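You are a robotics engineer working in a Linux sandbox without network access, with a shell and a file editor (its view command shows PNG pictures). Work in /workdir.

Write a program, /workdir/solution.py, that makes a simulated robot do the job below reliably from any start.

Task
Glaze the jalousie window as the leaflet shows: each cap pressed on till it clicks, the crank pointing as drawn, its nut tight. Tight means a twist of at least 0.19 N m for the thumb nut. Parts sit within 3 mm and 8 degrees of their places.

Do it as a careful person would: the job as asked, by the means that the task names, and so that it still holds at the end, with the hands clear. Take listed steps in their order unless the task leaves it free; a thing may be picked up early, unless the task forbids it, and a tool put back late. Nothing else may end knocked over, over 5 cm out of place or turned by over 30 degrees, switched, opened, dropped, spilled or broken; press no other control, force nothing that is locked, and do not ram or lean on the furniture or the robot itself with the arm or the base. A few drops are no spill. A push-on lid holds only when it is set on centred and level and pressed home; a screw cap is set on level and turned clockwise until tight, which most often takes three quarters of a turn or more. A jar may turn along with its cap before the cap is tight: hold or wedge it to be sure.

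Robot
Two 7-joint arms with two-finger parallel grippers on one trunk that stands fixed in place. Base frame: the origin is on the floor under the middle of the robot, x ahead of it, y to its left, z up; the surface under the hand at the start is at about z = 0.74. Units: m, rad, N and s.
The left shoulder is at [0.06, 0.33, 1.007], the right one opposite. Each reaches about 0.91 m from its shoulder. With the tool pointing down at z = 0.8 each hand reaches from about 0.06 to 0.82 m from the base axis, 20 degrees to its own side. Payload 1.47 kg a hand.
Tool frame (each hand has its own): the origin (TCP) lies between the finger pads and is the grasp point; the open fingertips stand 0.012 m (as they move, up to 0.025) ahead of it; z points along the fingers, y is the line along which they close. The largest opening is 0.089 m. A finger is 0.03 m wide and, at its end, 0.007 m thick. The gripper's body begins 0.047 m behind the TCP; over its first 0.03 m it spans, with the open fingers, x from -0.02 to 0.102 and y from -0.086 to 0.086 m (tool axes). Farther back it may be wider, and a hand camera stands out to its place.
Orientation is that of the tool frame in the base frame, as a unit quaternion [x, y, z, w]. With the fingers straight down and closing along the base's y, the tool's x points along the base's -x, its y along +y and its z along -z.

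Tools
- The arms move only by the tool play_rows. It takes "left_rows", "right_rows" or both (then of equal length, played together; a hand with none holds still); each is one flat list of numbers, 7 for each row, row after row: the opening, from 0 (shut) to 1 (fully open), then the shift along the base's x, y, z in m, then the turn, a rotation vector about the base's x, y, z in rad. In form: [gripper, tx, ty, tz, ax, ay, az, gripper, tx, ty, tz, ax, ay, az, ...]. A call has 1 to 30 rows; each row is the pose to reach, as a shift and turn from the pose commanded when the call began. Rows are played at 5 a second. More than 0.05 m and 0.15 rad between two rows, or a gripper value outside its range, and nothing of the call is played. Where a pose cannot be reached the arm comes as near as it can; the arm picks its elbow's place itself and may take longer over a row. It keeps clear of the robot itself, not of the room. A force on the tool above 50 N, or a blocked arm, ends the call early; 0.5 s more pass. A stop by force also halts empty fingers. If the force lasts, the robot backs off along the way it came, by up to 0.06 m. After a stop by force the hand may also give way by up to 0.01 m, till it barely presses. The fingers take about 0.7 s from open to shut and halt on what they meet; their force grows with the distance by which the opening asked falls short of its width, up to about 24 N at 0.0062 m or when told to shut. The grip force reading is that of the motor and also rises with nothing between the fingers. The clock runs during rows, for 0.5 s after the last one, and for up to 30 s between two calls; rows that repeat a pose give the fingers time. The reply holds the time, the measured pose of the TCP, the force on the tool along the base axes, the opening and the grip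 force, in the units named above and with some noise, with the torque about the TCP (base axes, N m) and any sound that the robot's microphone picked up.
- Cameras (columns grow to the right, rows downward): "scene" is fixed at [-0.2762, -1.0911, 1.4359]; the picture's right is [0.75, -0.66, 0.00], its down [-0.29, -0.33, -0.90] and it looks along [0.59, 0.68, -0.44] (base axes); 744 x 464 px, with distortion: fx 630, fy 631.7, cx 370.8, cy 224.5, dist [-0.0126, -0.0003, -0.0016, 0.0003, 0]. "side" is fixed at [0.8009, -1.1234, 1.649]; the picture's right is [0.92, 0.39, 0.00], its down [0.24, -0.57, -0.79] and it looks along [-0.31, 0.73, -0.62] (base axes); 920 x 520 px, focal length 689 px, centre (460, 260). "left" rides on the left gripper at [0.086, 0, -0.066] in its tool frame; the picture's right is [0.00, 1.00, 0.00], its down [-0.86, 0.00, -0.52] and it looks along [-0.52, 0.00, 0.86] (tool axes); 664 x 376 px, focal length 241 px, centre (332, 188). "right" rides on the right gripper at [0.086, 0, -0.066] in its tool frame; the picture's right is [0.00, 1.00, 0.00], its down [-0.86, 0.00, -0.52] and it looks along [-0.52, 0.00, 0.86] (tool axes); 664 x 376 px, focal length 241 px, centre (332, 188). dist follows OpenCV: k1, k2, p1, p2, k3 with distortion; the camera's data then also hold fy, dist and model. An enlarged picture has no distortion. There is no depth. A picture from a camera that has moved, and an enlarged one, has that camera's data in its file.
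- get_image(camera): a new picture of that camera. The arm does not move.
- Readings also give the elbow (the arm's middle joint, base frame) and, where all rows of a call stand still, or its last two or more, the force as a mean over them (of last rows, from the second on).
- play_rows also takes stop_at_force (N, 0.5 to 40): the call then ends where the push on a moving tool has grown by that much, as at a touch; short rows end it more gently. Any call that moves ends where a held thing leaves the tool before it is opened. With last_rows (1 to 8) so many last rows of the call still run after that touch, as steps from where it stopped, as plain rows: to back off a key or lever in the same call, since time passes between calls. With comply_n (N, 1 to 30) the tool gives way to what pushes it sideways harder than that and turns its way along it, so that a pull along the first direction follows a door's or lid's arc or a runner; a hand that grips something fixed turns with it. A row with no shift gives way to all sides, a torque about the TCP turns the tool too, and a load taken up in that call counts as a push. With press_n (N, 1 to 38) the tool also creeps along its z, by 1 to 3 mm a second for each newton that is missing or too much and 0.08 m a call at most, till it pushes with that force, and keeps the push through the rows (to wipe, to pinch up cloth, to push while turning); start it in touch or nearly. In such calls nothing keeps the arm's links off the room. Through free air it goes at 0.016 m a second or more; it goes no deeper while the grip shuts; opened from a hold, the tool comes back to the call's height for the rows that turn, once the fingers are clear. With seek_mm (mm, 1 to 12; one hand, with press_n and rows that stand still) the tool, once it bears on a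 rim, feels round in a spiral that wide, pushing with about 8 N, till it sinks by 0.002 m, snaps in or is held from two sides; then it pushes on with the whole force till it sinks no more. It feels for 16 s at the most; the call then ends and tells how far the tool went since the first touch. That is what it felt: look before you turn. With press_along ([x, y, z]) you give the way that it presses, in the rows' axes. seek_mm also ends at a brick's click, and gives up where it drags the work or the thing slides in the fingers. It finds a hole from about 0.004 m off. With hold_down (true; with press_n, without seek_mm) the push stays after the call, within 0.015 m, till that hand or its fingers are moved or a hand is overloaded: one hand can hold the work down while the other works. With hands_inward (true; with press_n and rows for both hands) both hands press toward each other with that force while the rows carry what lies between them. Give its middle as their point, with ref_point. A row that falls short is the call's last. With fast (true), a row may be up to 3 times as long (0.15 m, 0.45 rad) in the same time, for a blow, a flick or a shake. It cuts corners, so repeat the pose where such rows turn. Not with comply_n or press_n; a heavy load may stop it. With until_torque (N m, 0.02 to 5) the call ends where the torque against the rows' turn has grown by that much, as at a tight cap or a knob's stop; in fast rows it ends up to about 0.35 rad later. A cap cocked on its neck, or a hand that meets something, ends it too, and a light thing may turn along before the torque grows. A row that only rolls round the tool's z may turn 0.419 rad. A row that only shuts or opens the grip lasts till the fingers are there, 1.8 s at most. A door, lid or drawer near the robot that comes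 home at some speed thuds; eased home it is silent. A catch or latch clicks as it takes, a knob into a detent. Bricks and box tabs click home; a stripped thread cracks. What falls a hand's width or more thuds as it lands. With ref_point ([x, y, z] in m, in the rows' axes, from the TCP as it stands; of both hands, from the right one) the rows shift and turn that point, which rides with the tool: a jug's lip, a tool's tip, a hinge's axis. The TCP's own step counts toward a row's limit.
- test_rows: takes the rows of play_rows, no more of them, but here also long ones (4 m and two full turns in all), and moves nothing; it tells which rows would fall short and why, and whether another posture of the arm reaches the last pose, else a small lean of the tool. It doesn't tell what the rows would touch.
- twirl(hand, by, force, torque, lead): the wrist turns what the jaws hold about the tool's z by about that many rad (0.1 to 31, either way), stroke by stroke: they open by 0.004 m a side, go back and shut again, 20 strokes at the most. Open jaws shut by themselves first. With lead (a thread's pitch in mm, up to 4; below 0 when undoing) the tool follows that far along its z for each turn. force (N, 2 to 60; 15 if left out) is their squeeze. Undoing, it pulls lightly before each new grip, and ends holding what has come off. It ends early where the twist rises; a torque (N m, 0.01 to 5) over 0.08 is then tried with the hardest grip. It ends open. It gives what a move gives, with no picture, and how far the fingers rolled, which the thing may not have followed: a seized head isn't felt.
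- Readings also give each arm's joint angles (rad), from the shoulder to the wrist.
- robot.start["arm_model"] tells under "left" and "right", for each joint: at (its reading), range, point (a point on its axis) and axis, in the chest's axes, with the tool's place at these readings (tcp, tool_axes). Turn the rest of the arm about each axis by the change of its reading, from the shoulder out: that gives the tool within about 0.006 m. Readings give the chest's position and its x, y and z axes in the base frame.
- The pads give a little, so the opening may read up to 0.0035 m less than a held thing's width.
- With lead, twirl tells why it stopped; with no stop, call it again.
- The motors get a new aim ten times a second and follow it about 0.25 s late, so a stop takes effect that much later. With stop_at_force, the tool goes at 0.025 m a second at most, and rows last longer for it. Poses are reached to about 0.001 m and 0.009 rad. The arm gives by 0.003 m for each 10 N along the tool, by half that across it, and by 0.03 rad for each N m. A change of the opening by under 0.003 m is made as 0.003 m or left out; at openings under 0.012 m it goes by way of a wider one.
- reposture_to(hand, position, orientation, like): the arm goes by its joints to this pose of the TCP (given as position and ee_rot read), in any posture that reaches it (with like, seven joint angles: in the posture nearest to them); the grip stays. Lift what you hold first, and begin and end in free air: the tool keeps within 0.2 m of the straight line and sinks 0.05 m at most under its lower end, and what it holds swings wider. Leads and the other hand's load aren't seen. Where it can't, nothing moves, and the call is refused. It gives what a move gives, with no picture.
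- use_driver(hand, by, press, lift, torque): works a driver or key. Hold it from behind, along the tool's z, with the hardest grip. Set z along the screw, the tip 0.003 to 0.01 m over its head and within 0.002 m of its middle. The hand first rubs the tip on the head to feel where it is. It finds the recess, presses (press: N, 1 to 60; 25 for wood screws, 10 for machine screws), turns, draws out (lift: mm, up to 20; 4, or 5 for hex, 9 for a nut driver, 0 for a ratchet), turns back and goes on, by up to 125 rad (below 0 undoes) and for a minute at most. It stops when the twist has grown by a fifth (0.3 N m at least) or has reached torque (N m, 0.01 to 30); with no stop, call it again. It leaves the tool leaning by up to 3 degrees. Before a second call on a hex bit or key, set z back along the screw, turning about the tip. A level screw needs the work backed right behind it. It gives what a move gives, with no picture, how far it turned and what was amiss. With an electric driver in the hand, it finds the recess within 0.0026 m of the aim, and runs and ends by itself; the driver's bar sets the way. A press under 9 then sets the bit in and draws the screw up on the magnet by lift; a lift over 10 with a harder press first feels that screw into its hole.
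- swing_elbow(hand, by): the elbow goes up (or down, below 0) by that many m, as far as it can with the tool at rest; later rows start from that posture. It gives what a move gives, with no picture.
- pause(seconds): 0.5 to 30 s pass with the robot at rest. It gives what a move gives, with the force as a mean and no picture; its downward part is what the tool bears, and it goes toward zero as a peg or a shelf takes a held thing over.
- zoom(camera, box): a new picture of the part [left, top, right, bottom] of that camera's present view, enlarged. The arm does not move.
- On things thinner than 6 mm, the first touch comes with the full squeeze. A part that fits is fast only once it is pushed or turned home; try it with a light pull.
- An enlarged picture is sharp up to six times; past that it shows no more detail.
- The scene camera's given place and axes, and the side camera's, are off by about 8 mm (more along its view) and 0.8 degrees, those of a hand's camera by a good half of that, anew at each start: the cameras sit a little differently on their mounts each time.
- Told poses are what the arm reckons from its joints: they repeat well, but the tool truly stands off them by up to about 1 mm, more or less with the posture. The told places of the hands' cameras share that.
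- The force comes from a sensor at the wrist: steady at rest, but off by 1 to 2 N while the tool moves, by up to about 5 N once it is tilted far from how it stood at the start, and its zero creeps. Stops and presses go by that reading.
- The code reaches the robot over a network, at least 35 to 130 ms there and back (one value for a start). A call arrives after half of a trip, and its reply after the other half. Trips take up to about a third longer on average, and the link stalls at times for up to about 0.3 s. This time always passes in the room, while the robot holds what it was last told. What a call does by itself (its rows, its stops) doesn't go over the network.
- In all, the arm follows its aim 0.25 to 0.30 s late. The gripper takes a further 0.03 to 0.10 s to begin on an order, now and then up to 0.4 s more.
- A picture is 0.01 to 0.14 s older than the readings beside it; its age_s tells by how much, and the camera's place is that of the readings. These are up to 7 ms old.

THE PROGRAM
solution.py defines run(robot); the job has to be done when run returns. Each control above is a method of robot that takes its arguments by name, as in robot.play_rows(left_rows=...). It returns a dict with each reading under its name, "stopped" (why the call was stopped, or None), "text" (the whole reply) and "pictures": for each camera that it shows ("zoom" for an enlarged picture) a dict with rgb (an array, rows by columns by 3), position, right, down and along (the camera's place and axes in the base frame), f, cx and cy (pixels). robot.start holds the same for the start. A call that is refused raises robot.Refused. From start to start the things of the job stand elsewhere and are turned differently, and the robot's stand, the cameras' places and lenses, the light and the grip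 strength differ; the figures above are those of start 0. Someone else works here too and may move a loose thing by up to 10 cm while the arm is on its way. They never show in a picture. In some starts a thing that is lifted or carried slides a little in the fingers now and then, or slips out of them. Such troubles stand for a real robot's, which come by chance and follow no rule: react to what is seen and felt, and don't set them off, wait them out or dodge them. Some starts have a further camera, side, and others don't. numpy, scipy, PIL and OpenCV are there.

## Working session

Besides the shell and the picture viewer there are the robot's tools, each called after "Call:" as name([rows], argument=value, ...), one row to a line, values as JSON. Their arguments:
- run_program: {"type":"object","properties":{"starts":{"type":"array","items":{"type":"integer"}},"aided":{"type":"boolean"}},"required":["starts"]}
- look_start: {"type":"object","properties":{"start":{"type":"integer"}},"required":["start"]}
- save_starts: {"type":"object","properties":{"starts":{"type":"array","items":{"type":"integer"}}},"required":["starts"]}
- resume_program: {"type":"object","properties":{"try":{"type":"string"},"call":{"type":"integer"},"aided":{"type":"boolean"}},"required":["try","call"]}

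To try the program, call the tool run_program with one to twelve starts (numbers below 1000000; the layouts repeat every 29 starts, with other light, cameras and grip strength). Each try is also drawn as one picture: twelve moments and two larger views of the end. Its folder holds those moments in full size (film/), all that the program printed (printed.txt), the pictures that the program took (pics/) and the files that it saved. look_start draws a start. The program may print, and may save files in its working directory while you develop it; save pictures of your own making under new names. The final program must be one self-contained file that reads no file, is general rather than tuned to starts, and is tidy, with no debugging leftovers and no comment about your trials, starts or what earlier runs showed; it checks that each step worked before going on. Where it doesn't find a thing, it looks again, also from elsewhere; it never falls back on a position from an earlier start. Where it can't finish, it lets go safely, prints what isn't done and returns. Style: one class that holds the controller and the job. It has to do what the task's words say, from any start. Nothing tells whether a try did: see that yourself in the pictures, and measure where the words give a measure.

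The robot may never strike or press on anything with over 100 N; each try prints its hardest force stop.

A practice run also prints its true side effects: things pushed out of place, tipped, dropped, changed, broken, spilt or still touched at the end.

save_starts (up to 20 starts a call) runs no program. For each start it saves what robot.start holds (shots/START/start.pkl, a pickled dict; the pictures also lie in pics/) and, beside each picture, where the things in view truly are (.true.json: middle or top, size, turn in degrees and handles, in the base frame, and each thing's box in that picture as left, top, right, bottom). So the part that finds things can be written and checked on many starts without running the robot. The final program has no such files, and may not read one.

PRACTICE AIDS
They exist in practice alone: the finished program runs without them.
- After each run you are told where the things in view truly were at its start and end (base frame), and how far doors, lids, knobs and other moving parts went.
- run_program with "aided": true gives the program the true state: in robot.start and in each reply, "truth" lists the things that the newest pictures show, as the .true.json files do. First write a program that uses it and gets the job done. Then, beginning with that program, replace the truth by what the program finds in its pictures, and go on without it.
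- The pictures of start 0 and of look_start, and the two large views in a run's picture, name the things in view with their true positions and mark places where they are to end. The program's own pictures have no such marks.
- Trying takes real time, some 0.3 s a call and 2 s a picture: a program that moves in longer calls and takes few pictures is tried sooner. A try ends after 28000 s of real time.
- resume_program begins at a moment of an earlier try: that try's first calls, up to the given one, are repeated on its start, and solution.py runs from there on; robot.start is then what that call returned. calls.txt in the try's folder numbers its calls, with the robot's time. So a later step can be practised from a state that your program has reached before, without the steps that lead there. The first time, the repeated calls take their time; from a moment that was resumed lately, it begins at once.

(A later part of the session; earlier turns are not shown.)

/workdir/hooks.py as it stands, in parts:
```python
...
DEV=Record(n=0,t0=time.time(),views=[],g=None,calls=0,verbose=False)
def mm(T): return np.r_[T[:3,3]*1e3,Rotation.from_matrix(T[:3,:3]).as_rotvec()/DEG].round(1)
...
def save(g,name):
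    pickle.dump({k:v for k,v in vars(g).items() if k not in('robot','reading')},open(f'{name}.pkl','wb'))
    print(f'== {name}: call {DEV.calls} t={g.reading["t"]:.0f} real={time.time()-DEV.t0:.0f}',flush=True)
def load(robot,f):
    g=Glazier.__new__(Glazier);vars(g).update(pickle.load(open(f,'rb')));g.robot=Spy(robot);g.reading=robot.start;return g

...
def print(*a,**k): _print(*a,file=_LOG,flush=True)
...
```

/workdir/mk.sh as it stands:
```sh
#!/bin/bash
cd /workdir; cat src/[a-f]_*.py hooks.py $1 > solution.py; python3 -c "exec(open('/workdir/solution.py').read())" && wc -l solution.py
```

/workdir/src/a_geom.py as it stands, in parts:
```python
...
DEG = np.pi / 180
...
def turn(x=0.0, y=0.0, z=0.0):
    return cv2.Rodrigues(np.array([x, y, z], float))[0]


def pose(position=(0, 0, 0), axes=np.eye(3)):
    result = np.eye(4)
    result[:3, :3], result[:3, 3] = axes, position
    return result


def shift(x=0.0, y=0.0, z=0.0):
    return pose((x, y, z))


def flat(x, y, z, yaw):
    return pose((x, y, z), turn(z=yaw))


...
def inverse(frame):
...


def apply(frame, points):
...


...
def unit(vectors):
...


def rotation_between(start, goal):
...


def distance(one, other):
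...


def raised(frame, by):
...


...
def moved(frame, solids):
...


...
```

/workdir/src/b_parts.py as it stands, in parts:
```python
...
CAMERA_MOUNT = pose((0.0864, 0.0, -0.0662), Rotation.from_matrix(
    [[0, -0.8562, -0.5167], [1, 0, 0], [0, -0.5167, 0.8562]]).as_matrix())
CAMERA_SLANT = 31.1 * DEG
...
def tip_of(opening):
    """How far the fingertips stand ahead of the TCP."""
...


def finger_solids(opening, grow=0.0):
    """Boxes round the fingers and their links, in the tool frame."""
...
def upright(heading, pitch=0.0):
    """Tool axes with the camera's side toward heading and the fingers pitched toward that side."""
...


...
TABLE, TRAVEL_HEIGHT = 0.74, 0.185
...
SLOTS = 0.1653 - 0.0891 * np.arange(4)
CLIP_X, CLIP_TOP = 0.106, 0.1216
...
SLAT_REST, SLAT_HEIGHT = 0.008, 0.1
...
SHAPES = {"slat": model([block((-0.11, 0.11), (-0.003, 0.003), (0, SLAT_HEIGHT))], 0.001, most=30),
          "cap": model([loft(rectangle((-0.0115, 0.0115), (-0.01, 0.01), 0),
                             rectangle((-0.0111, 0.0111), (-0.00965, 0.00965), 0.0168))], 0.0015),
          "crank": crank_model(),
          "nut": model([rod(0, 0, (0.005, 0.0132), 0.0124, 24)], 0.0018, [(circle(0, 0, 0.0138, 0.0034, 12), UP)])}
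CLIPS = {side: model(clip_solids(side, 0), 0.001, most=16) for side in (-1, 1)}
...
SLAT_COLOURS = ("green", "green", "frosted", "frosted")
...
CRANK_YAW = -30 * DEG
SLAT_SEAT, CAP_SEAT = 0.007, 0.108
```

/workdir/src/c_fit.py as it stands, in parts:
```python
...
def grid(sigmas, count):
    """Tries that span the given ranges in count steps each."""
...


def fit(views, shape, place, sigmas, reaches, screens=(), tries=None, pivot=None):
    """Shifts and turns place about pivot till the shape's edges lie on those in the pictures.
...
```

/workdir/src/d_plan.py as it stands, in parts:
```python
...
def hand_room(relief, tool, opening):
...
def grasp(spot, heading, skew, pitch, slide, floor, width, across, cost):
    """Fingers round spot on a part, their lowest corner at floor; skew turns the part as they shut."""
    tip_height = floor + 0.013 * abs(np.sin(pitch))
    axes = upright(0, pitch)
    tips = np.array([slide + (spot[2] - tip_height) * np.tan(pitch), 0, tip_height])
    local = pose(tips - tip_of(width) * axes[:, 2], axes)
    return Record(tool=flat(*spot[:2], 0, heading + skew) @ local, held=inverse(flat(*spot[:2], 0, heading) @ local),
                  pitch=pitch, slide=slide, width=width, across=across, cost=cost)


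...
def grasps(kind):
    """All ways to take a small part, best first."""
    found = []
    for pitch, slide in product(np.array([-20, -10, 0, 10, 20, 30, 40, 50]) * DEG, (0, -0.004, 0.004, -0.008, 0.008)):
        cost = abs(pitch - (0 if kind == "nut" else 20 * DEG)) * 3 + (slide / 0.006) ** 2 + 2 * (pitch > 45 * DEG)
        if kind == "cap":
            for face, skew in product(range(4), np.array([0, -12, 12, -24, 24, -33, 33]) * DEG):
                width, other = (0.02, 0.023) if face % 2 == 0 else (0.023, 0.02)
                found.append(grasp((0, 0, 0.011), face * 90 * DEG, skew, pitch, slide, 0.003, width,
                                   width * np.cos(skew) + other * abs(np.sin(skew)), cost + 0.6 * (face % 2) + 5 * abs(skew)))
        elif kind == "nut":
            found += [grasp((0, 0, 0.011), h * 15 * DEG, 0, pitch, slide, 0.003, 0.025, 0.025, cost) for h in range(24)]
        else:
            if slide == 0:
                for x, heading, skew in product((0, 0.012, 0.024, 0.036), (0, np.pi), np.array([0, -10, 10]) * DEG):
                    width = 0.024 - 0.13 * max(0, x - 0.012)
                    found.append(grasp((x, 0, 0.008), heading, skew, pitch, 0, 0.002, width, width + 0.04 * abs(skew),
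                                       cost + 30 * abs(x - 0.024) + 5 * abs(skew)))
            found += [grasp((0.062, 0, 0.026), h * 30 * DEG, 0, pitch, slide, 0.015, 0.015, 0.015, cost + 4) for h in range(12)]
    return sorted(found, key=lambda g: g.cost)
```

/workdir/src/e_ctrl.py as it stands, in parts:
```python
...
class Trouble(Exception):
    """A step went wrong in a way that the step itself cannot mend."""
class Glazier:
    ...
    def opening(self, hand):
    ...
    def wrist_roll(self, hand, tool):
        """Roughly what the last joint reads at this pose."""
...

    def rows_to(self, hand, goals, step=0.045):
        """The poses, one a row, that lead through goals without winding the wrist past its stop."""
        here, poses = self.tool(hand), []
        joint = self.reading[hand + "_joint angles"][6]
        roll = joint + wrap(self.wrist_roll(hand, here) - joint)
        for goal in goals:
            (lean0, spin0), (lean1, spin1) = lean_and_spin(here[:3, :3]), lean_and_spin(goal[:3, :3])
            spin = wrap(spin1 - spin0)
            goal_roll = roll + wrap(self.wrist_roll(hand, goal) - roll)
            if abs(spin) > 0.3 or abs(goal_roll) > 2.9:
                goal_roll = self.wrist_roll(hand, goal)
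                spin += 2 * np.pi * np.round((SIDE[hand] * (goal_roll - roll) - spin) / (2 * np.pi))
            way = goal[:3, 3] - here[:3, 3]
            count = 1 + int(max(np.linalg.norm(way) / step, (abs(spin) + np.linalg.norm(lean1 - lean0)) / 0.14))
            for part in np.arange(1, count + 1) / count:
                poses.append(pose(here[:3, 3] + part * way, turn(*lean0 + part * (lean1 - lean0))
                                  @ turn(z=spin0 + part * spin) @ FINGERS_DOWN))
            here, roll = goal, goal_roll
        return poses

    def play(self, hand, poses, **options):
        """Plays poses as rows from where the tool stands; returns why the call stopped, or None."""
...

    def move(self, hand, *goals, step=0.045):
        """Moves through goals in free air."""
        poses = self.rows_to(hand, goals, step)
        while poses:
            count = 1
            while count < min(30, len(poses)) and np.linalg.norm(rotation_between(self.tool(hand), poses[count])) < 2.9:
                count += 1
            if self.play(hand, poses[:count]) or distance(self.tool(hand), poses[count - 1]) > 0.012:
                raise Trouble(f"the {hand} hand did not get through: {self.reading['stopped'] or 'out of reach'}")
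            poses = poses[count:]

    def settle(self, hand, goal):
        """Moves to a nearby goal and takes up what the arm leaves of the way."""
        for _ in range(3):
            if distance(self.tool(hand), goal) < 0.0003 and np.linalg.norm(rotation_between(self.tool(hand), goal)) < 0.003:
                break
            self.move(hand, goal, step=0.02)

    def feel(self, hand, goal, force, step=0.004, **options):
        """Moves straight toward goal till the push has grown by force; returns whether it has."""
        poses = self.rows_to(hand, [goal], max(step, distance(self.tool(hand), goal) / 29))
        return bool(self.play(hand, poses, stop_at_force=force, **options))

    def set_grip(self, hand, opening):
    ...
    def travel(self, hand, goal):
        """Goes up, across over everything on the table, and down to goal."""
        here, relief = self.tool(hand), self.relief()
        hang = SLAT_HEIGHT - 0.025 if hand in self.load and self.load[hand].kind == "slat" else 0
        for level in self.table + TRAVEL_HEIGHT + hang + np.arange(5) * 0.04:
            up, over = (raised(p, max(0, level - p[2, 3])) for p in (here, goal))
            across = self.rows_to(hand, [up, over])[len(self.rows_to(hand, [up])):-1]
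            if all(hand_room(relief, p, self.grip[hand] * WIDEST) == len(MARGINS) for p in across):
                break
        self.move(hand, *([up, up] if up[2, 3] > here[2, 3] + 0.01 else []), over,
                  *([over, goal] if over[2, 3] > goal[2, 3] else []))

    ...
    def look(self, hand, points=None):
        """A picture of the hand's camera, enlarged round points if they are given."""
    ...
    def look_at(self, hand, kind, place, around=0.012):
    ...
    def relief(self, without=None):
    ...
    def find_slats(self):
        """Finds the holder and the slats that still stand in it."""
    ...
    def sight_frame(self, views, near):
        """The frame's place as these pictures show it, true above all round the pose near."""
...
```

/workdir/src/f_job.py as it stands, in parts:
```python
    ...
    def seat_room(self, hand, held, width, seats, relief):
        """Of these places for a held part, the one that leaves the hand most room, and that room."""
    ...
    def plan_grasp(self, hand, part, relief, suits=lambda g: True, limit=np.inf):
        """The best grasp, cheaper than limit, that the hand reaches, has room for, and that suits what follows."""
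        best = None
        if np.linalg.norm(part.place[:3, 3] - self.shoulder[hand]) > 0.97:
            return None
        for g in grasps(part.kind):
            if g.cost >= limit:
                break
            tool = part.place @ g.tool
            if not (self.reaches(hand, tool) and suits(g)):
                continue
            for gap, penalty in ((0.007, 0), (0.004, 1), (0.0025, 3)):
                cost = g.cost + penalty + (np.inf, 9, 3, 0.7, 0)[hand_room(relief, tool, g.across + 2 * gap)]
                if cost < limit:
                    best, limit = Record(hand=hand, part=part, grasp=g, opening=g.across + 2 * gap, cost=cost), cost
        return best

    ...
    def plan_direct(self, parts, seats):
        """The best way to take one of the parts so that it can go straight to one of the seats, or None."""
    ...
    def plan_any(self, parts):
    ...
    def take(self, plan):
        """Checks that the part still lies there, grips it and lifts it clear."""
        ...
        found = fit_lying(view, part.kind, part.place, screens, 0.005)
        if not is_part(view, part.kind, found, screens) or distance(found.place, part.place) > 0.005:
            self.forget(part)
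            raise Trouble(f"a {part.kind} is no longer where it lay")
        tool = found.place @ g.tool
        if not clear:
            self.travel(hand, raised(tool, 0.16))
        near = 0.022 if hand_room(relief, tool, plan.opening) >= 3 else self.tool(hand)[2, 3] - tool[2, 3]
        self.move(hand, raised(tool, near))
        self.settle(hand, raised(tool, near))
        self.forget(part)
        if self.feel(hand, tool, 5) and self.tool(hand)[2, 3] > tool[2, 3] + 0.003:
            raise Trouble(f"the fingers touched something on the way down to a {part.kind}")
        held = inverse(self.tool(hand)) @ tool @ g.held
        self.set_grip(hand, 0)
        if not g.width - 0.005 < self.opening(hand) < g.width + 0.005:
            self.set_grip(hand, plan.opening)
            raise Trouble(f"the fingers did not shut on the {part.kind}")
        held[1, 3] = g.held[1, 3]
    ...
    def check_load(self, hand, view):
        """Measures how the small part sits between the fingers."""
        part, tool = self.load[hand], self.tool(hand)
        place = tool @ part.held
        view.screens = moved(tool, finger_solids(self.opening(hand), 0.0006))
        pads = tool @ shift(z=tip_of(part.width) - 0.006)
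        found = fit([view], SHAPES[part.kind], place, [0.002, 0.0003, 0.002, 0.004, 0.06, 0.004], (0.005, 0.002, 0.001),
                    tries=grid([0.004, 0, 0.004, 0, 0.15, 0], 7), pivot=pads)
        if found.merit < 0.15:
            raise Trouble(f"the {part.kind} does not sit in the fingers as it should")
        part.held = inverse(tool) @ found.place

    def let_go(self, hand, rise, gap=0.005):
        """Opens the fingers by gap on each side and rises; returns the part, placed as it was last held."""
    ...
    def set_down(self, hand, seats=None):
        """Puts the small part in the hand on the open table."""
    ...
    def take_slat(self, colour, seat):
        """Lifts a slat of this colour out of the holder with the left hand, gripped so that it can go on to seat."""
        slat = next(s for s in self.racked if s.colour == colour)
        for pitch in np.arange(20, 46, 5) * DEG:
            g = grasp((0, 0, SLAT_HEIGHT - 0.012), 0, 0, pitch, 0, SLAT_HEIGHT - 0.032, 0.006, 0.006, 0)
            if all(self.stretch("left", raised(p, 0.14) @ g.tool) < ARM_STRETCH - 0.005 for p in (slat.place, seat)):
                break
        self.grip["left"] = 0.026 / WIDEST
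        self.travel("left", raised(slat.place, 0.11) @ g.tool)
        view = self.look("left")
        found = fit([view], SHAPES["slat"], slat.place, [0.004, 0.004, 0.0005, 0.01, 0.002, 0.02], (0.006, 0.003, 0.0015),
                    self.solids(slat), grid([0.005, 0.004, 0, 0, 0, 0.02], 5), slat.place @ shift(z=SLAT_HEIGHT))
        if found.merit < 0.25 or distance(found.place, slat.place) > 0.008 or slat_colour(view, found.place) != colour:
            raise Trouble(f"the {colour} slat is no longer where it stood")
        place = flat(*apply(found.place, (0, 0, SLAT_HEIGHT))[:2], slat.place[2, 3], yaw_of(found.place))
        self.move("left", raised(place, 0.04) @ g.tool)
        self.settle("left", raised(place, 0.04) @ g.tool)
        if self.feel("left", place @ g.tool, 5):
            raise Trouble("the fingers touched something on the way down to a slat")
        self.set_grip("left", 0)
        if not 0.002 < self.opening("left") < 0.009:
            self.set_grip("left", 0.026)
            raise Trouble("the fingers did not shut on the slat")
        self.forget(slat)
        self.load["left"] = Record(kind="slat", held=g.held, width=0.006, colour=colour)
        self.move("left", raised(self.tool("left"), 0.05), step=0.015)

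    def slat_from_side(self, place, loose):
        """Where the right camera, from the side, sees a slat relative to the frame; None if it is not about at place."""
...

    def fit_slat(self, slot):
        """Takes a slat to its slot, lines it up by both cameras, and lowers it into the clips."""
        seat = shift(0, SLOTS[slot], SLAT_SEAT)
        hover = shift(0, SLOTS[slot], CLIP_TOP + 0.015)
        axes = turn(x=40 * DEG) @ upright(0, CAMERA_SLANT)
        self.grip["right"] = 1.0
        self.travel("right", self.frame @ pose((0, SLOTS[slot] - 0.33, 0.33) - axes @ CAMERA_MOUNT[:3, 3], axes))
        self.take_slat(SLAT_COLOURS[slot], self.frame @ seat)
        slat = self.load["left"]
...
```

```bash
cd /workdir; python3 - <<'EOF'
s=open('src/e_ctrl.py').read()
s=s.replace('''    def rows_to(self, hand, goals, step=0.045):''','''    def rows_to(self, hand, goals, step=0.045, swing=0.14):''')
s=s.replace("np.linalg.norm(lean1 - lean0)) / 0.14))","np.linalg.norm(lean1 - lean0)) / swing))")
s=s.replace('''    def move(self, hand, *goals, step=0.045):
        """Moves through goals in free air."""
        poses = self.rows_to(hand, goals, step)
''','''    def move(self, hand, *goals, step=0.045, brisk=False):
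        """Moves through goals in free air."""
        poses = self.rows_to(hand, goals, *((0.055, 0.25) if brisk else (step,)))
''')
s=s.replace("if self.play(hand, poses[:count]) or","if self.play(hand, poses[:count], fast=brisk) or")
a=s.index('    def settle');b=s.index('    def feel')
s=s[:a]+'''    def settle(self, hand, goal):
        """Moves to a nearby goal and takes up what the arm leaves of the way."""
        for _ in range(3):
            self.move(hand, goal, step=0.025)
            if distance(self.tool(hand), goal) < 0.0007 and np.linalg.norm(rotation_between(self.tool(hand), goal)) < 0.006:
                break

'''+s[b:]
s=s.replace('''        hang = SLAT_HEIGHT - 0.025 if hand in self.load and self.load[hand].kind == "slat" else 0
        for level in self.table + TRAVEL_HEIGHT + hang + np.arange(5) * 0.04:''','''        glass = hand in self.load and self.load[hand].kind == "slat"
        for level in self.table + TRAVEL_HEIGHT + 0.08 * glass + np.arange(5) * 0.04:''')
s=s.replace("*([over, goal] if over[2, 3] > goal[2, 3] else []))","*([over, goal] if over[2, 3] > goal[2, 3] else []), brisk=not glass)")
open('src/e_ctrl.py','w').write(s)

s=open('src/d_plan.py').read()
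s=s.replace("floor + 0.013 * abs","floor + 0.015 * abs").replace("slide, 0.003, width,","slide, 0.0035, width,").replace("slide, 0.003, 0.025","slide, 0.0035, 0.025").replace("pitch, 0, 0.002, width","pitch, 0, 0.0025, width")
open('src/d_plan.py','w').write(s)

s=open('src/c_fit.py').read()
open('src/c_fit.py','w').write(s)

s=open('src/f_job.py').read()
s=s.replace('''                cost = g.cost + penalty + (np.inf''','''                cost = g.cost + penalty + 0.1 * abs(self.wrist_roll(hand, tool)) + (np.inf''').replace("0.7, 0)[hand_room(relief, tool, g.across + 2 * gap)]","0.7, 0)[\n                    hand_room(relief, tool, g.across + 2 * gap)]")
s=s.replace('''        self.move(hand, raised(tool, near))
        self.settle(hand, raised(tool, near))
''','''        self.settle(hand, raised(tool, near))
''')
s=s.replace('''        self.move("left", raised(place, 0.04) @ g.tool)
        self.settle''','''        self.settle''')
s=s.replace('''        view.screens = moved(tool, finger_solids(self.opening(hand), 0.0006))
        pads = tool @ shift(z=tip_of(part.width) - 0.006)
        found = fit([view], SHAPES[part.kind], place, [0.002, 0.0003, 0.002, 0.004, 0.06, 0.004], (0.005, 0.002, 0.001),''','''        view.screens = moved(tool, finger_solids(part.width, -0.0008))
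        pads = tool @ shift(z=tip_of(part.width) - 0.006)
        shape = SHAPES[part.kind]
        shape = Record(**{**vars(shape), "crease": shape.crease & (part.kind != "cap")})
        found = fit([view], shape, place, [0.002, 0.0005, 0.002, 0.004, 0.04, 0.004], (0.005, 0.002, 0.001, 0.0006),''')
a=s.index('    def fit_slat')
s=s[:a]+'''    def line_up_slat(self, slot):
        """Brings the slat over its slot by both cameras; returns the frame's place as the left hand finds it."""
        slat, over = self.load["left"], shift(0, SLOTS[slot], CLIP_TOP)
        self.travel("left", self.frame @ raised(over, 0.04) @ inverse(slat.held))
        frame = self.sight_frame([self.look("left")], self.frame @ over)
        for loose, height in ((0.012, 0.012), (0.003, 0.005)):
            seen = self.slat_from_side(self.tool("left") @ slat.held, loose)
            if seen is None:
                raise Trouble("the slat does not sit in the fingers as it should")
            known = inverse(frame) @ self.tool("left") @ slat.held
            known[:3, :3] = known[:3, :3] @ turn(y=rotation_between(known, seen)[1])
            known[(0, 2), 3] = seen[(0, 2), 3]
            slat.held = inverse(self.tool("left")) @ frame @ known
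            self.settle("left", frame @ raised(over, height) @ inverse(slat.held))
        return frame

    def fit_slat(self, slot):
        """Takes a slat to its slot and lowers it into the clips, with the right camera watching from the side."""
        seat = shift(0, SLOTS[slot], SLAT_SEAT)
        axes = turn(x=40 * DEG) @ upright(0, CAMERA_SLANT)
        self.grip["right"] = 1.0
        self.travel("right", self.frame @ pose((0, SLOTS[slot] - 0.33, 0.33) - axes @ CAMERA_MOUNT[:3, 3], axes))
        self.take_slat(SLAT_COLOURS[slot], self.frame @ seat)
        frame, slat = self.line_up_slat(slot), self.load["left"]
        for height, force, step in ((CLIP_TOP - 0.012, 5, 0.002), (SLAT_SEAT + 0.008, 12, 0.005), (SLAT_SEAT - 0.006, 5, 0.0015)):
            stop = self.feel("left", frame @ shift(0, SLOTS[slot], height) @ inverse(slat.held), force, step)
            print("  slat at", mm(inverse(frame @ seat) @ self.tool("left") @ slat.held), self.reading["left_force"], self.reading["left_ft_torque"])
            if stop:
                break
        depth = (inverse(frame) @ self.tool("left") @ slat.held)[2, 3]
        if depth > SLAT_SEAT + 0.004:
            raise Trouble("the slat does not go down its slot")
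        self.let_go("left", 0.08, 0.008)
        seen = self.slat_from_side(self.frame @ seat, 0.003)
        print("seen", None if seen is None else mm(seen))
        self.fitted.append(Record(kind="slat", place=self.frame @ seat))

    # ------------------------------------------------------------ caps, crank and nut

    def fetch(self, kind, seats):
        """Takes a part so that it can go on one of the seats, setting it down anew first if need be; returns the hand."""
        for _ in range(3):
            parts = [part for part in self.loose if part.kind == kind]
            plan = self.plan_direct(parts, seats)
            direct = plan is not None
            plan = plan or self.plan_any(parts)
            if plan is None:
                raise Trouble(f"no {kind} is in sight and in reach")
            self.take(plan)
            if direct:
                return plan.hand
            self.set_down(plan.hand, seats)
        raise Trouble(f"the {kind} cannot be gripped the right way")

    def aim(self, hand, seats, shape, mount, top):
        """Holds the part beside the shape that stands at mount, top high, and measures both; returns its seat."""
        part = self.load[hand]
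        seat = self.seat_room(hand, part.held, part.width, seats, self.relief())[0]
        clear = self.table + top + 0.012 - seat[2, 3]
        tool = raised(seat, clear) @ inverse(part.held)
        self.travel(hand, shift(*-0.026 * unit(tool[:2, 0])) @ tool)
        tip = apply(mount, shape.points[shape.points[:, 2].argmax()])
        frame = self.sight_frame([self.look(hand)], pose(tip))
        corners = apply(self.tool(hand) @ part.held, SHAPES[part.kind].points)
        view = self.look(hand, np.vstack([corners, *(tip + grid([0.018, 0.018, 0], 2))]))
        self.check_load(hand, view)
        screens = [s for p in self.fitted for s in moved(frame @ inverse(self.frame) @ p.place, SHAPES[p.kind].solids)]
        screens += moved(self.tool(hand) @ part.held, SHAPES[part.kind].solids)
        found = fit([view], shape, frame @ inverse(self.frame) @ mount, [0.001, 0.001, 0.0003, 0.002, 0.002, 0.002],
                    (0.002, 0.001, 0.0006), screens, pivot=pose(tip))
        return found.place @ inverse(mount) @ seat
'''
open('src/f_job.py','w').write(s)
EOF
cat > e3.py <<'EOF'
@guarded
def run(robot):
    g=load(robot,'/workdir/runs/009_start0/clear.pkl');DEV.calls=92
    for k in range(4):
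        for i in range(3):
            try: g.fit_slat(k);break
            except Trouble as e:
                print('TROUBLE',e)
                if 'left the tool' not in str(e): raise
                g.load.pop('left');g.set_grip('left',.026);g.holder=None;g.racked=[];g.find_slats()
        save(g,f'slat{k}')
EOF
./mk.sh e3.py
```

```text
1270 solution.py
```

Call:
resume_program(try="009_start0", call=92)

```text
start 0: the program ran to its end; ended at 163 s after 31 calls; force stops 0; side effects: jl slat1 is still touched; picture: runs/011_start0/film.png
truly, at the start (base frame, m): green slat middle [0.49, 0.353, 0.798], turned -105.0 degrees; green slat middle [0.47, 0.276, 0.798], turned -105.0 degrees; frosted slat middle [0.501, 0.392, 0.798], turned -105.0 degrees; frosted slat middle [0.48, 0.315, 0.798], turned -105.0 degrees; window crank middle [0.346, -0.29, 0.757], turned -8.0 degrees; clip cap middle [0.43, -0.058, 0.748], turned -169.0 degrees; clip cap middle [0.469, 0.018, 0.748], turned 69.0 degrees; clip cap middle [0.664, -0.385, 0.748], turned 147.0 degrees; clip cap middle [0.573, -0.29, 0.748], turned 19.0 degrees; clip cap middle [0.378, -0.396, 0.748], turned -85.0 degrees; clip cap middle [0.525, -0.263, 0.748], turned -26.0 degrees; clip cap middle [0.518, -0.022, 0.748], turned -7.0 degrees; clip cap middle [0.642, -0.029, 0.748], turned -114.0 degrees; thumb nut middle [0.545, -0.528, 0.747], turned -17.0 degrees; slat holder middle [0.485, 0.334, 0.76], turned -105.0 degrees
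truly, at the end (base frame, m): green slat middle [0.49, 0.353, 0.798], turned -105.0 degrees; green slat middle [0.466, 0.16, 0.804], turned -90.0 degrees; frosted slat middle [0.501, 0.392, 0.798], turned -105.0 degrees; frosted slat middle [0.48, 0.315, 0.798], turned -105.0 degrees; window crank middle [0.346, -0.29, 0.757], turned -8.0 degrees; clip cap middle [0.471, -0.286, 0.748], turned 90.0 degrees; clip cap middle [0.425, -0.27, 0.748], turned -90.0 degrees; clip cap middle [0.664, -0.385, 0.748], turned 147.0 degrees; clip cap middle [0.573, -0.29, 0.748], turned 19.0 degrees; clip cap middle [0.378, -0.396, 0.748], turned -85.0 degrees; clip cap middle [0.525, -0.263, 0.748], turned -26.0 degrees; clip cap middle [0.426, -0.331, 0.748], turned -90.0 degrees; clip cap middle [0.642, -0.029, 0.748], turned -114.0 degrees; thumb nut middle [0.545, -0.528, 0.747], turned -17.0 degrees; slat holder middle [0.485, 0.334, 0.76], turned -105.0 degrees; leaflet middle [0.783, 0.003, 0.873], turned -94.0 degrees
ne 1256, in run
    try: f(robot)
         ~^^^^^^^
  File "solution.py", line 1265, in run
    try: g.fit_slat(k);break
         ~~~~~~~~~~^^^
  File "solution.py", line 1163, in fit_slat
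    raise Trouble("the slat does not go down its slot")
<run_path>.Trouble: the slat does not go down its slot

real 222
```

```bash
cd /workdir; cat > lg <<'EOF'
#!/bin/bash
# last log, shortened
d=${1:-$(ls -d /workdir/runs/* | tail -1)}; [ -d "$d" ] || d=$(ls -d /workdir/runs/$1* | tail -1)
sed -e 's/stopped in row \([0-9]*\) ([a-z]* hand): the force on the tool changed by as much as was asked.*got/row \1 force/' -e "s/'stop_at_force'/f/" -e 's/play_rows //' -e 's/  */ /g' -e 's/\[ /[/g' $d/log.txt | cut -c1-${W:-200}
EOF
chmod +x lg; ./lg
```

```text
 fit#1 [95] take_slat m0.39 n72 d [0.5 0.2 -0. -0. 0. 0. ]
 [101] {'fast': False} STOP stopped in row 4 (left hand): the held thing left the tool; the commanded pose is now the measured one []
TROUBLE the left hand did not get through: stopped in row 4 (left hand): the held thing left the tool; the commanded pose is now the measured one
 fit#2 [107] take_slat m0.55 n132 d [0.9 0.4 -0. 0.4 -0. -0. ]
 fit#3 [114] sight_frame m0.34 n983 d [-1.7 -0.2 0.2 -0.1 0. -0.1]
 fit#4 [115] sight_frame m0.39 n798 d [0. 0.2 1.3 0. -0.1 0. ]
 fit#5 [115] slat_from_side m0.53 n124 d [0.8 1.3 -0.4 0.1 0.2 0. ]
 fit#6 [117] sight_frame m0.38 n784 d [0.1 0.1 1.5 0.1 -0.1 -0. ]
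 fit#7 [117] slat_from_side m0.49 n116 d [1.2 0. -0.4 0.1 -0. 0. ]
 slat at [-0.6 0.2 102.7 -0.2 0.1 0.4] [-0.4, -0.4, -3.3] [0.03, -0.04, -0.02]
 slat at [-0. -0.5 7.7 -0.1 0.2 -0.2] [-0.3, -0.2, -3.3] [0.04, -0.04, 0.0]
 [123] {f: 5} STOP row 4 force []
 slat at [0.5 -0.7 6.9 -0.2 0.1 -0.1] [-0.3, -0.3, -3.0] [0.08, -0.08, 0.02]
TROUBLE the slat does not go down its slot
Traceback (most recent call last):
 File "solution.py", line 1256, in run
 try: f(robot)
 ~^^^^^^^
 File "solution.py", line 1265, in run
 try: g.fit_slat(k);break
 ~~~~~~~~~~^^^
 File "solution.py", line 1163, in fit_slat
 raise Trouble("the slat does not go down its slot")
<run_path>.Trouble: the slat does not go down its slot
```

```bash
cd /workdir; sed -i 's/SLAT_SEAT, CAP_SEAT = 0.007, 0.108/SLAT_SEAT, CAP_SEAT = 0.014, 0.108/' src/b_parts.py; cat > e3.py <<'EOF'
@guarded
def run(robot):
    g=load(robot,'/workdir/runs/009_start0/clear.pkl');DEV.calls=123
    g.set_grip('left',.022);g.move('left',raised(g.tool('left'),.08));g.racked=g.racked[1:];g.fitted.append(Record(kind='slat',place=g.frame@shift(0,SLOTS[0],SLAT_SEAT)))
    for k in range(1,4):
        for i in range(3):
            try: g.fit_slat(k);break
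            except Trouble as e:
                print('TROUBLE',e)
                if 'left the tool' not in str(e): raise
                s=g.load.pop('left');g.set_grip('left',.026);g.racked.append(g._last);g.racked.sort(key=lambda s:s.offset);g.find_slats()
        save(g,f'slat{k}')
    for slot,off in((3,(0,0)),(2,(.002,0)),(1,(0,.002))):
        mount=g.frame@shift(0,SLOTS[slot]);seat=mount@shift(CLIP_X,0,CAP_SEAT);seats=[seat,seat@flat(0,0,0,np.pi)]
        h=g.fetch('cap',seats);seat=g.aim(h,seats,CLIPS[1],mount,CLIP_TOP);p=g.load[h]
        T=shift(*off)@raised(seat,CLIP_TOP+.002-CAP_SEAT)@inverse(p.held)
        g.settle(h,raised(T,.006));g.settle(h,T);f0=np.array(g.reading[h+'_force'])
        for i in range(32):
            t=g.tool(h);g.play(h,[raised(t,-.001)]);f=np.array(g.reading[h+'_force'])-f0
            print('  ',i,(mm(inverse(seat)@g.tool(h)@p.held)+[0,0,108,0,0,0]),f,g.reading[h+'_ft_torque'],round(g.opening(h)*1e3,1))
            if f[2]>32: break
        g.check_load(h,g.look_at(h,'cap',g.tool(h)@p.held,.008))
        g.move(h,raised(g.tool(h),.008)) if 0 else None
        g.reading=g.robot.play_rows(**{h+'_rows':[0,0,0,.007,0,0,0]});print(g.reading[h+'_force'])
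        g.let_go(h,.03);v=g.look_at(h,'cap',seat);r=fit([v],SHAPES['cap'],seat,[.002,.002,.003,.03,.03,.03],(.004,.002,.001))
        g.fitted.append(Record(kind='cap',place=seat));save(g,f'cap{slot}')
_f=Glazier.forget
def forget(s,p): s._last=p;_f(s,p)
Glazier.forget=forget
EOF
./mk.sh e3.py
```

```text
1288 solution.py
```

Call:
resume_program(try="011_start0", call=123)

```text
start 0: the program ran to its end; ended at 394 s after 223 calls; force stops 0; side effects: jl cap3 is still touched; picture: runs/012_start0/film.png
truly, at the start (base frame, m): green slat middle [0.49, 0.353, 0.798], turned -105.0 degrees; green slat middle [0.47, 0.276, 0.798], turned -105.0 degrees; frosted slat middle [0.501, 0.392, 0.798], turned -105.0 degrees; frosted slat middle [0.48, 0.315, 0.798], turned -105.0 degrees; window crank middle [0.346, -0.29, 0.757], turned -8.0 degrees; clip cap middle [0.43, -0.058, 0.748], turned -169.0 degrees; clip cap middle [0.469, 0.018, 0.748], turned 69.0 degrees; clip cap middle [0.664, -0.385, 0.748], turned 147.0 degrees; clip cap middle [0.573, -0.29, 0.748], turned 19.0 degrees; clip cap middle [0.378, -0.396, 0.748], turned -85.0 degrees; clip cap middle [0.525, -0.263, 0.748], turned -26.0 degrees; clip cap middle [0.518, -0.022, 0.748], turned -7.0 degrees; clip cap middle [0.642, -0.029, 0.748], turned -114.0 degrees; thumb nut middle [0.545, -0.528, 0.747], turned -17.0 degrees; slat holder middle [0.485, 0.334, 0.76], turned -105.0 degrees
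truly, at the end (base frame, m): green slat middle [0.466, 0.071, 0.804], turned -90.0 degrees; green slat middle [0.466, 0.16, 0.804], turned -90.0 degrees; frosted slat middle [0.466, -0.107, 0.804], turned -90.0 degrees; frosted slat middle [0.465, -0.018, 0.804], turned -90.0 degrees; window crank middle [0.346, -0.29, 0.757], turned -8.0 degrees; clip cap middle [0.471, -0.286, 0.748], turned 90.0 degrees; clip cap middle [0.425, -0.27, 0.748], turned -90.0 degrees; clip cap middle [0.571, -0.107, 0.863], turned 90.0 degrees; clip cap middle [0.58, 0.071, 0.862], turned 90.0 degrees; clip cap middle [0.62, 0.108, 0.75], turned -88.0 degrees; clip cap middle [0.525, -0.263, 0.748], turned -26.0 degrees; clip cap middle [0.426, -0.331, 0.748], turned -90.0 degrees; clip cap middle [0.644, -0.033, 0.748], turned -108.0 degrees; thumb nut middle [0.545, -0.528, 0.747], turned -17.0 degrees; leaflet middle [0.783, 0.003, 0.873], turned -94.0 degrees; slat holder middle [0.485, 0.335, 0.76], turned -105.0 degrees
h,g.look_at(h,'cap',g.tool(h)@p.held,.008))
    ~~~~~~~~~~~~^^^^^^^^^^^^^^^^^^^^^^^^^^^^^^^^^^^^^^^^^^^^
  File "solution.py", line 1060, in check_load
    raise Trouble(f"the {part.kind} does not sit in the fingers as it should")
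<run_path>.Trouble: the cap does not sit in the fingers as it should

real 471
```

```bash
cd /workdir; ./lg | grep -v sight_frame
```

```text
 fit#1 [128] take_slat m0.51 n72 d [0.1 1.3 0. -0. 0. 0.1]
 fit#4 [136] slat_from_side m0.45 n122 d [3. 1.1 2.1 0. -0.1 0. ]
 fit#6 [140] slat_from_side m0.49 n117 d [1.2 0.2 -1.1 0. -0.2 -0. ]
 slat at [0.6 -0.1 95.5 -0.1 -0. 0.3] [-0.6, -0.3, -3.1] [0.04, 0.02, 0.0]
 slat at [0.4 -0.2 7.6 0. -0. -0.3] [-0.2, -0.2, -3.4] [0.05, -0.02, 0.01]
 [145] {f: 5} STOP row 8 force []
 slat at [0.4 0.1 2. 0. -0.2 -0.3] [-0.3, -0.6, -1.6] [0.04, 0.11, 0.04]
 fit#8 [148] slat_from_side m0.39 n78 d [0. 0.5 1.1 0.2 0. 0. ]
seen [-0. 76.9 15.1 0.2 0. 0. ]
== slat1: call 148 t=194 real=115
 fit#9 [151] take_slat m0.70 n72 d [0.4 1. 0.1 -0. 0. 0.1]
 fit#12 [160] slat_from_side m0.53 n122 d [2.4 1. -0.3 0.1 -0.1 0. ]
 fit#14 [162] slat_from_side m0.61 n115 d [1.2 0.7 0.3 0.1 -0.1 0. ]
 slat at [0.7 0.2 95.2 -0.2 -0.1 0.1] [-0.6, -0.3, -3.1] [0.07, -0.01, 0.02]
 slat at [0.4 -0.5 8. -0.1 -0.1 0.1] [-0.4, -0.2, -3.1] [0.03, -0.04, 0.0]
 [168] {f: 5} STOP row 9 force []
 slat at [0.1 0.2 0.9 -0.1 -0. 0.1] [-0.2, -0.4, -2.3] [0.06, 0.04, 0.02]
 fit#16 [171] slat_from_side m0.49 n78 d [0. 0.4 0.1 0.2 0.1 -0. ]
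seen [-0.1 -12.2 14.1 0.2 0.1 -0. ]
== slat2: call 171 t=224 real=169
 fit#17 [174] take_slat m0.61 n72 d [1.1 1.9 0.1 -0. 0. 0.2]
 fit#20 [183] slat_from_side m0.49 n122 d [1.4 0.5 0.2 0. -0.2 0. ]
 fit#22 [187] slat_from_side m0.53 n115 d [1.4 0.2 -0.1 0.1 -0.1 0. ]
 slat at [0.4 0. 95.2 -0.1 -0.1 0. ] [-0.3, -0.3, -3.4] [0.05, -0.05, 0.01]
 slat at [-0.3 -0.6 8.2 -0.1 -0.1 0. ] [-0.2, -0.6, -3.2] [0.09, -0.03, 0.02]
 [193] {f: 5} STOP row 10 force []
 slat at [0.1 0.4 0.8 0.1 0. 0. ] [-0.4, -0.3, -1.8] [0.04, 0.09, 0.01]
 fit#24 [196] slat_from_side m0.57 n78 d [0. 0.5 -0. 0.2 0.1 -0. ]
seen [-0.2 -101.2 14. 0.2 0.1 -0. ]
== slat3: call 196 t=257 real=229
 take [196] cap at [663.3 -386.1 56.9] right cost 0.1 pitch 20 slide 0 w 20 open 34 head 57
 part#25 cap True m0.54 g0.83 n92 [663.7 -385.9 738.8 56.3]
 grip 20.0 23.5
 fit#27 [208] check_load m0.50 n66 d [1. -0.1 -0.4 -0. 0.4 -0. ]
 fit#28 [208] aim m0.37 n191 d [-0.1 -0.1 0.1 -0. -0. 0. ]
 0 [-0.3 -0.4 122.2 0. -0.2 0.3] [0.5 -0.2 0. ] [-0.02, 0.05, 0.02] 20.0
 1 [-0.2 -0.4 121. 0. -0.2 0.1] [0.5 0.1 0.1] [-0.07, 0.06, 0.0] 20.0
 2 [-0.3 -0.5 120.2 0. -0.2 0.1] [0.5 0.2 0. ] [-0.07, 0.07, -0.01] 20.0
 3 [-0.3 -0.6 120.1 0. -0.2 0.3] [0.6 0.1 0.2] [-0.06, 0.08, 0.0] 20.0
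 4 [-0.2 -0.6 118.7 0. -0.2 0.3] [0.3 0.1 -0.1] [-0.06, 0.01, 0.0] 20.0
 5 [-0.1 -0.4 116.7 -0.1 -0.2 0.2] [0.5 -0.3 -0.2] [0.0, 0.05, 0.01] 20.0
 6 [-0.1 -0.3 116.8 0. -0.2 0.3] [0.2 -0.1 -0.1] [-0.04, 0.01, 0.0] 20.0
 7 [-0.2 -0.3 116. 0. -0.2 0.3] [0.2 0.1 0. ] [-0.06, 0.01, 0.0] 20.0
 8 [0.2 -0.1 115.1 0. -0.2 0.3] [0. -0.3 2.5] [-0.05, 0.02, 0.0] 20.0
 9 [0.4 0.1 115. -0.1 -0.3 0.1] [-0.4 -0.5 4.7] [-0.08, 0.02, -0.01] 20.0
 10 [0.5 0.2 114.9 -0.1 -0.3 0.1] [-1.1 -1.2 6.5] [-0.06, 0.04, 0.0] 20.0
 11 [0.6 0.3 114.9 0. -0.3 0.1] [-1.4 -1.1 6.4] [-0.08, -0.01, -0.01] 20.0
 12 [0.7 0.4 114.8 -0.1 -0.4 0.1] [-2.3 -1.7 8.7] [-0.1, 0.04, -0.01] 20.0
 [226] {} ['heard: snap']
 13 [-0.1 0. 113.7 0.1 -0.4 0. ] [-4.7 -3.3 9.9] [-0.04, -0.01, -0.02] 20.0
 14 [-0.1 0. 113.7 -0.1 -0.4 0.1] [-3. -2.6 10.6] [-0.09, 0.05, 0.01] 20.0
 15 [-0.1 0. 113.6 -0.1 -0.4 0.1] [-4.4 -3. 12.9] [-0.16, 0.07, -0.01] 20.0
 16 [-0.1 0. 113.6 -0.1 -0.6 0.1] [-5.6 -3.9 15.1] [-0.15, 0.0, -0.01] 20.0
 17 [-0.1 -0.1 113.5 -0.2 -0.6 0. ] [-6.5 -4.4 16.7] [-0.17, 0.0, -0.03] 20.0
 18 [0. -0.1 113.4 -0.2 -0.6 -0.1] [-7. -5.1 18.5] [-0.13, -0.01, -0.04] 20.0
 19 [0.1 -0.1 113.4 -0.4 -0.6 -0.2] [-7.8 -5.4 20.5] [-0.18, 0.03, -0.08] 20.0
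 20 [0.1 -0.1 113.2 -0.4 -0.6 -0.2] [-8.4 -6.1 22.3] [-0.18, 0.07, -0.08] 20.0
 21 [0.5 -0.1 112.4 -0.4 -0.6 -0.2] [-8.3 -6.3 22.5] [-0.17, 0.03, -0.09] 20.0
 22 [0.9 -0.1 111.4 -0.4 -0.6 -0.2] [-8.1 -6.4 22.7] [-0.19, 0.04, -0.1] 20.0
 23 [1.2 -0.3 110.7 -0.4 -0.6 -0.2] [-7.8 -6.6 22.5] [-0.17, 0.05, -0.1] 20.0
 24 [1.4 -0.3 110.5 -0.2 -0.7 -0.1] [-7.2 -5.7 22.9] [-0.15, 0.01, -0.09] 20.0
 25 [1.9 -0.3 109.4 -0.2 -0.8 -0.1] [-6.2 -5.6 23. ] [-0.2, -0.05, -0.08] 20.0
 26 [1.8 -0.1 108.5 -0.4 -0.9 -0.2] [-6.1 -6.1 23.7] [-0.18, -0.06, -0.07] 20.0
 27 [2. -0.1 107.9 -0.4 -0.9 -0.2] [-5.7 -5.7 22.9] [-0.15, -0.06, -0.07] 20.0
 28 [2.2 0. 107.2 -0.4 -0.8 -0.2] [-6.1 -5.7 23.1] [-0.16, -0.06, -0.07] 20.0
 29 [2.6 -0.1 105.9 -0.4 -0.9 -0.2] [-6.3 -5.4 23.2] [-0.17, -0.06, -0.07] 20.0
 30 [2.6 -0.1 105.6 -0.2 -0.9 -0.1] [-5.1 -4.4 23.4] [-0.14, -0.08, -0.07] 20.0
 31 [2.8 -0.1 104.7 -0.1 -1. -0.1] [-4.8 -4.3 23.8] [-0.12, -0.1, -0.08] 20.0
 fit#29 [245] check_load m0.21 n79 d [3.4 -0.2 2.4 0. 0.8 -0. ]
[1.5, -0.6, 10.5]
 fit#30 [249] run m0.45 n92 d [-1.7 -0.4 1. 0.5 1.1 -0. ]
== cap3: call 249 t=307 real=315
 take [249] cap at [377.8 -397.3 5.3] right cost 0.0 pitch 20 slide 0 w 20 open 34 head 5
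 part#31 cap True m0.42 g0.83 n92 [378.5 -395.4 738.9 5.5]
 grip 20.0 24.0
 fit#33 [258] check_load m0.47 n64 d [-0.4 -0.4 -0.3 -0. 0. 0. ]
 fit#34 [258] aim m0.42 n178 d [0. 0. 0. -0. 0. -0.]
 0 [2.4 -0.2 122.3 0.1 -0.1 -0.1] [-0.1 -0.2 0. ] [-0.03, 0.03, 0.0] 20.0
 1 [2.1 0. 121.4 0.1 -0.1 -0.1] [0.1 0.2 0.2] [-0.09, 0.06, -0.02] 20.0
 2 [2.1 -0.3 120.1 0.1 -0.1 -0.1] [-0.1 -0.1 0.1] [-0.06, 0.02, 0.0] 20.0
 3 [2.2 -0.3 120.2 0.1 -0.1 -0.1] [0. 0. 0.] [-0.07, 0.03, -0.01] 20.0
 4 [2.3 -0.2 119.8 0.1 -0.1 -0.1] [-0.2 -0.4 2.5] [-0.05, 0.04, 0.0] 20.0
 5 [2.4 -0.1 119.8 0.1 -0.1 -0.1] [-0.6 -0.7 4.4] [-0.06, 0.07, 0.0] 20.0
 6 [2.6 0.5 119.6 -0.3 0.2 0.4] [-1.2 -1.4 5.2] [-0.05, 0.07, 0.01] 20.0
 7 [2.9 0.7 119.6 -0.2 0. 0.4] [-0.3 -0.6 6.7] [-0.04, 0.08, 0.0] 20.0
 8 [3. 0.8 119.6 -0.2 0. 0.4] [-0.9 -0.9 8.2] [-0.06, 0.11, 0.0] 20.0
 9 [3.2 1. 119.5 -0.2 0. 0.4] [-1.5 -1.3 9.6] [-0.06, 0.1, 0.01] 20.0
 10 [3.6 1.2 119.5 -0.2 0. 0.4] [-2.1 -1.5 11.2] [-0.09, 0.13, 0.0] 20.0
 11 [3.9 1.2 119.5 0. -0.1 0.3] [-1.3 -0.9 12.5] [-0.06, 0.11, -0.01] 20.0
 12 [4.1 1.3 119.5 0. -0.2 0.3] [-0.9 -1.7 13.7] [-0.09, 0.1, -0.01] 20.0
 13 [4.2 1.3 119.5 0. -0.2 0.2] [-1.5 -2.1 15.1] [-0.11, 0.12, -0.01] 20.0
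 14 [4.7 1.3 119.4 0. -0.2 0.2] [-2. -2.4 16.6] [-0.11, 0.11, -0.02] 20.0
 15 [5.2 1.4 119.2 0.2 -0.4 0.4] [-1.1 -1.6 17.1] [-0.1, 0.08, -0.02] 20.0
 16 [5.2 1.2 118.9 0.2 -0.4 0.4] [-1.1 -1.5 17.1] [-0.1, 0.09, -0.02] 20.0
 17 [5.9 1.2 118.3 0.2 -0.5 0.3] [-1.1 -2.3 18.8] [-0.14, 0.1, -0.03] 20.0
 18 [6.3 0.7 117.7 0.5 -0.5 0.1] [-0.7 -2. 18. ] [-0.13, 0.06, -0.04] 20.0
 19 [6.8 0.6 116.6 0.5 -0.5 0.1] [0.1 -2.1 18.1] [-0.14, 0.08, -0.02] 20.0
 20 [7. 0.3 115.9 0.5 -0.5 0.1] [0.2 -2.3 18.2] [-0.11, 0.11, -0.01] 20.0
 21 [7.3 0.4 113.9 0.5 -0.5 0. ] [1.7 -2.3 17.3] [-0.13, 0.09, -0.01] 20.0
 22 [7. 0.5 111.9 0.5 -0.5 0.1] [2.3 -2.1 15.7] [-0.09, 0.05, 0.0] 20.0
 23 [6.8 0.3 109.7 0.5 -0.4 0.1] [2. -1.3 13.7] [-0.07, 0.07, 0.0] 20.0
 24 [5.9 0.3 108.3 0.5 -0.4 0.1] [2.1 -1. 13.6] [-0.11, 0.08, -0.01] 20.0
 25 [5.9 0.5 107.3 0.5 -0.3 0.1] [0.2 -1.9 14.3] [-0.1, 0.08, -0.01] 20.0
 26 [6.1 0.5 107. 0.5 -0.5 0.1] [2.3 -1.2 14. ] [-0.11, 0.01, -0.01] 20.0
 27 [6.3 0.3 106.4 0.5 -0.5 0.1] [1.8 -1.6 15.6] [-0.1, 0.03, -0.01] 20.0
 28 [6.9 0.3 105.7 0.5 -0.5 0.1] [1.8 -1.8 16.1] [-0.13, 0.01, -0.02] 20.0
 29 [7.3 0.5 104.6 0.5 -0.5 0.1] [2. -1.8 15.6] [-0.12, -0.01, -0.01] 20.0
 30 [7.6 0.4 103.7 0.5 -0.7 0.1] [4.8 -1. 14.3] [-0.07, -0.06, 0.0] 20.0
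 31 [7.8 0.7 102.8 0.6 -0.8 0.1] [4.7 -1. 14.7] [-0.09, -0.06, 0.0] 20.0
 fit#35 [295] check_load m0.30 n79 d [-0.2 0.1 -0.4 -0. -0.4 0. ]
[8.5, 1.3, 4.6]
 [297] {} ['heard: thud']
 fit#36 [299] run m0.08 n92 d [-0.8 0. 0.6 0. -0.2 0. ]
== cap2: call 299 t=352 real=397
 take [299] cap at [572.9 -290.4 109.4] right cost 0.1 pitch 20 slide 0 w 20 open 34 head -71
 part#37 cap True m0.54 g0.84 n92 [572.2 -288.5 738.9 109.3]
 grip 20.0 23.5
 fit#39 [308] check_load m0.50 n79 d [1.4 -0.4 0.1 0. 1.9 -0. ]
 fit#40 [308] aim m0.37 n183 d [0.4 -0.6 0. 0. -0. 0. ]
 0 [0.2 -2. 122.4 0. -0.1 0.3] [0. 0. 0.1] [-0.05, 0.04, -0.01] 20.0
 1 [0.1 -2.1 121.2 0. -0.1 0.3] [0. 0. 0.] [-0.06, 0.04, 0.0] 20.0
 2 [0.1 -2.1 121.2 0. -0.1 0.3] [0. 0. 0.] [-0.05, 0.04, -0.01] 20.0
 3 [0. -2.2 121. 0. -0.1 0.3] [-0.2 0.1 1.9] [-0.06, -0.03, 0.01] 20.0
 4 [-0.2 -2.3 120.9 -0.1 0.1 0.1] [-0.6 -0.4 3.5] [-0.07, -0.02, 0.01] 20.0
 5 [-0.2 -2.2 120.8 0. 0.2 0.3] [0.6 0.3 4.2] [-0.06, -0.04, 0.02] 20.0
 6 [-0.3 -2.2 120.8 0. 0.2 0.3] [-0.4 -0.2 5.9] [-0.04, -0.04, 0.02] 20.0
 7 [-0.5 -2. 120.7 0.1 0.3 0.2] [-0.8 -0.3 7.1] [-0.12, -0.03, -0.01] 20.0
 8 [-0.7 -2. 120.7 0.1 0.3 0.2] [-1.2 -0.6 8.5] [-0.12, -0.05, -0.01] 20.0
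 9 [-1.1 -2. 120.6 0.1 0.4 0.2] [-2.1 -0.9 9.9] [-0.16, -0.08, -0.02] 20.0
 10 [-1.6 -1.9 120.4 0. 0.4 0.1] [-1.6 -1.7 11.3] [-0.18, -0.05, -0.02] 20.0
 11 [-2. -2. 120.4 0. 0.4 0.1] [-2. -2.1 12.5] [-0.19, -0.03, -0.02] 20.0
 12 [-2.4 -2. 120.5 -0.1 0.5 0.1] [-1.2 -1.4 13.4] [-0.14, -0.08, -0.01] 20.0
 13 [-2.6 -2. 120.4 -0.1 0.5 0.1] [-1.5 -1.6 14.7] [-0.16, -0.06, -0.02] 20.0
 14 [-2.9 -2.1 120.4 -0.2 0.6 0.2] [-2. -1.9 16. ] [-0.18, -0.04, -0.02] 20.0
 15 [-3. -2.3 120.4 -0.2 0.6 0. ] [-1.7 -2.5 17.2] [-0.23, -0.05, -0.03] 20.0
 16 [-3.2 -2.4 120.3 -0.2 0.6 0. ] [-2.3 -3.1 18.6] [-0.21, -0.03, -0.02] 20.0
 17 [-3.6 -2.3 120.2 -0.3 0.8 0.1] [-1.3 -2.4 19.5] [-0.19, -0.04, -0.01] 20.0
 18 [-3.7 -2.4 120.2 -0.3 0.9 0.1] [-1.9 -2.7 21.2] [-0.19, 0.01, -0.01] 20.0
 19 [-3.9 -2.4 120.2 -0.3 0.9 0.1] [-1.4 -2.5 20.9] [-0.19, -0.01, -0.02] 20.0
 20 [-4.2 -2.5 120.1 -0.4 0.9 0.1] [-2. -3. 22.1] [-0.19, 0.01, -0.01] 20.0
 21 [-4.6 -2.5 119.7 -0.4 0.9 0.1] [-2.1 -3.2 23. ] [-0.2, 0.0, -0.02] 20.0
 22 [-5. -2.6 119.3 -0.4 1. 0.1] [-0.7 -2.9 23.8] [-0.18, -0.05, -0.01] 20.5
 23 [-5.5 -2.5 118.6 -0.3 1.1 0.1] [-0.8 -3. 24.1] [-0.22, -0.08, -0.01] 20.5
 24 [-5.8 -2.6 117.7 -0.3 1.1 0.1] [-1. -3.1 24.2] [-0.26, -0.11, -0.02] 20.5
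 25 [-6.2 -2.4 116.7 -0.3 1.2 0.1] [-0.8 -3.1 23.9] [-0.29, -0.1, -0.03] 20.5
 26 [-6.5 -2.4 116.6 -0.3 1.5 0.1] [1.2 -2.5 24.3] [-0.25, -0.15, -0.01] 20.5
 27 [-6.5 -2.5 115.5 -0.3 1.5 0.1] [1.1 -2.4 24.1] [-0.25, -0.19, 0.01] 20.5
 28 [-6.5 -2.5 115.2 -0.3 1.5 0.1] [1.4 -2.4 24.3] [-0.26, -0.17, 0.01] 20.5
 29 [-6.8 -2.4 113.7 -0.3 1.5 0.1] [1.7 -2.1 23.8] [-0.29, -0.21, 0.0] 20.5
 30 [-3.2 0.1 99.7 0. 0.4 0. ] [2.6 -2.3 10.1] [-0.13, -0.03, -0.07] 20.0
 31 [-3.8 -0.3 98.5 -0.1 0.4 0. ] [3.1 -0.7 8.4] [-0.07, -0.06, -0.01] 20.0
 fit#41 [346] check_load m0.08 n79 d [1.6 -0. 1.5 0. 0.3 -0. ]
Traceback (most recent call last):
 File "solution.py", line 1256, in run
 try: f(robot)
 ~^^^^^^^
 File "solution.py", line 1281, in run
 g.check_load(h,g.look_at(h,'cap',g.tool(h)@p.held,.008))
 ~~~~~~~~~~~~^^^^^^^^^^^^^^^^^^^^^^^^^^^^^^^^^^^^^^^^^^^^
 File "solution.py", line 1060, in check_load
 raise Trouble(f"the {part.kind} does not sit in the fingers as it should")
<run_path>.Trouble: the cap does not sit in the fingers as it should
```

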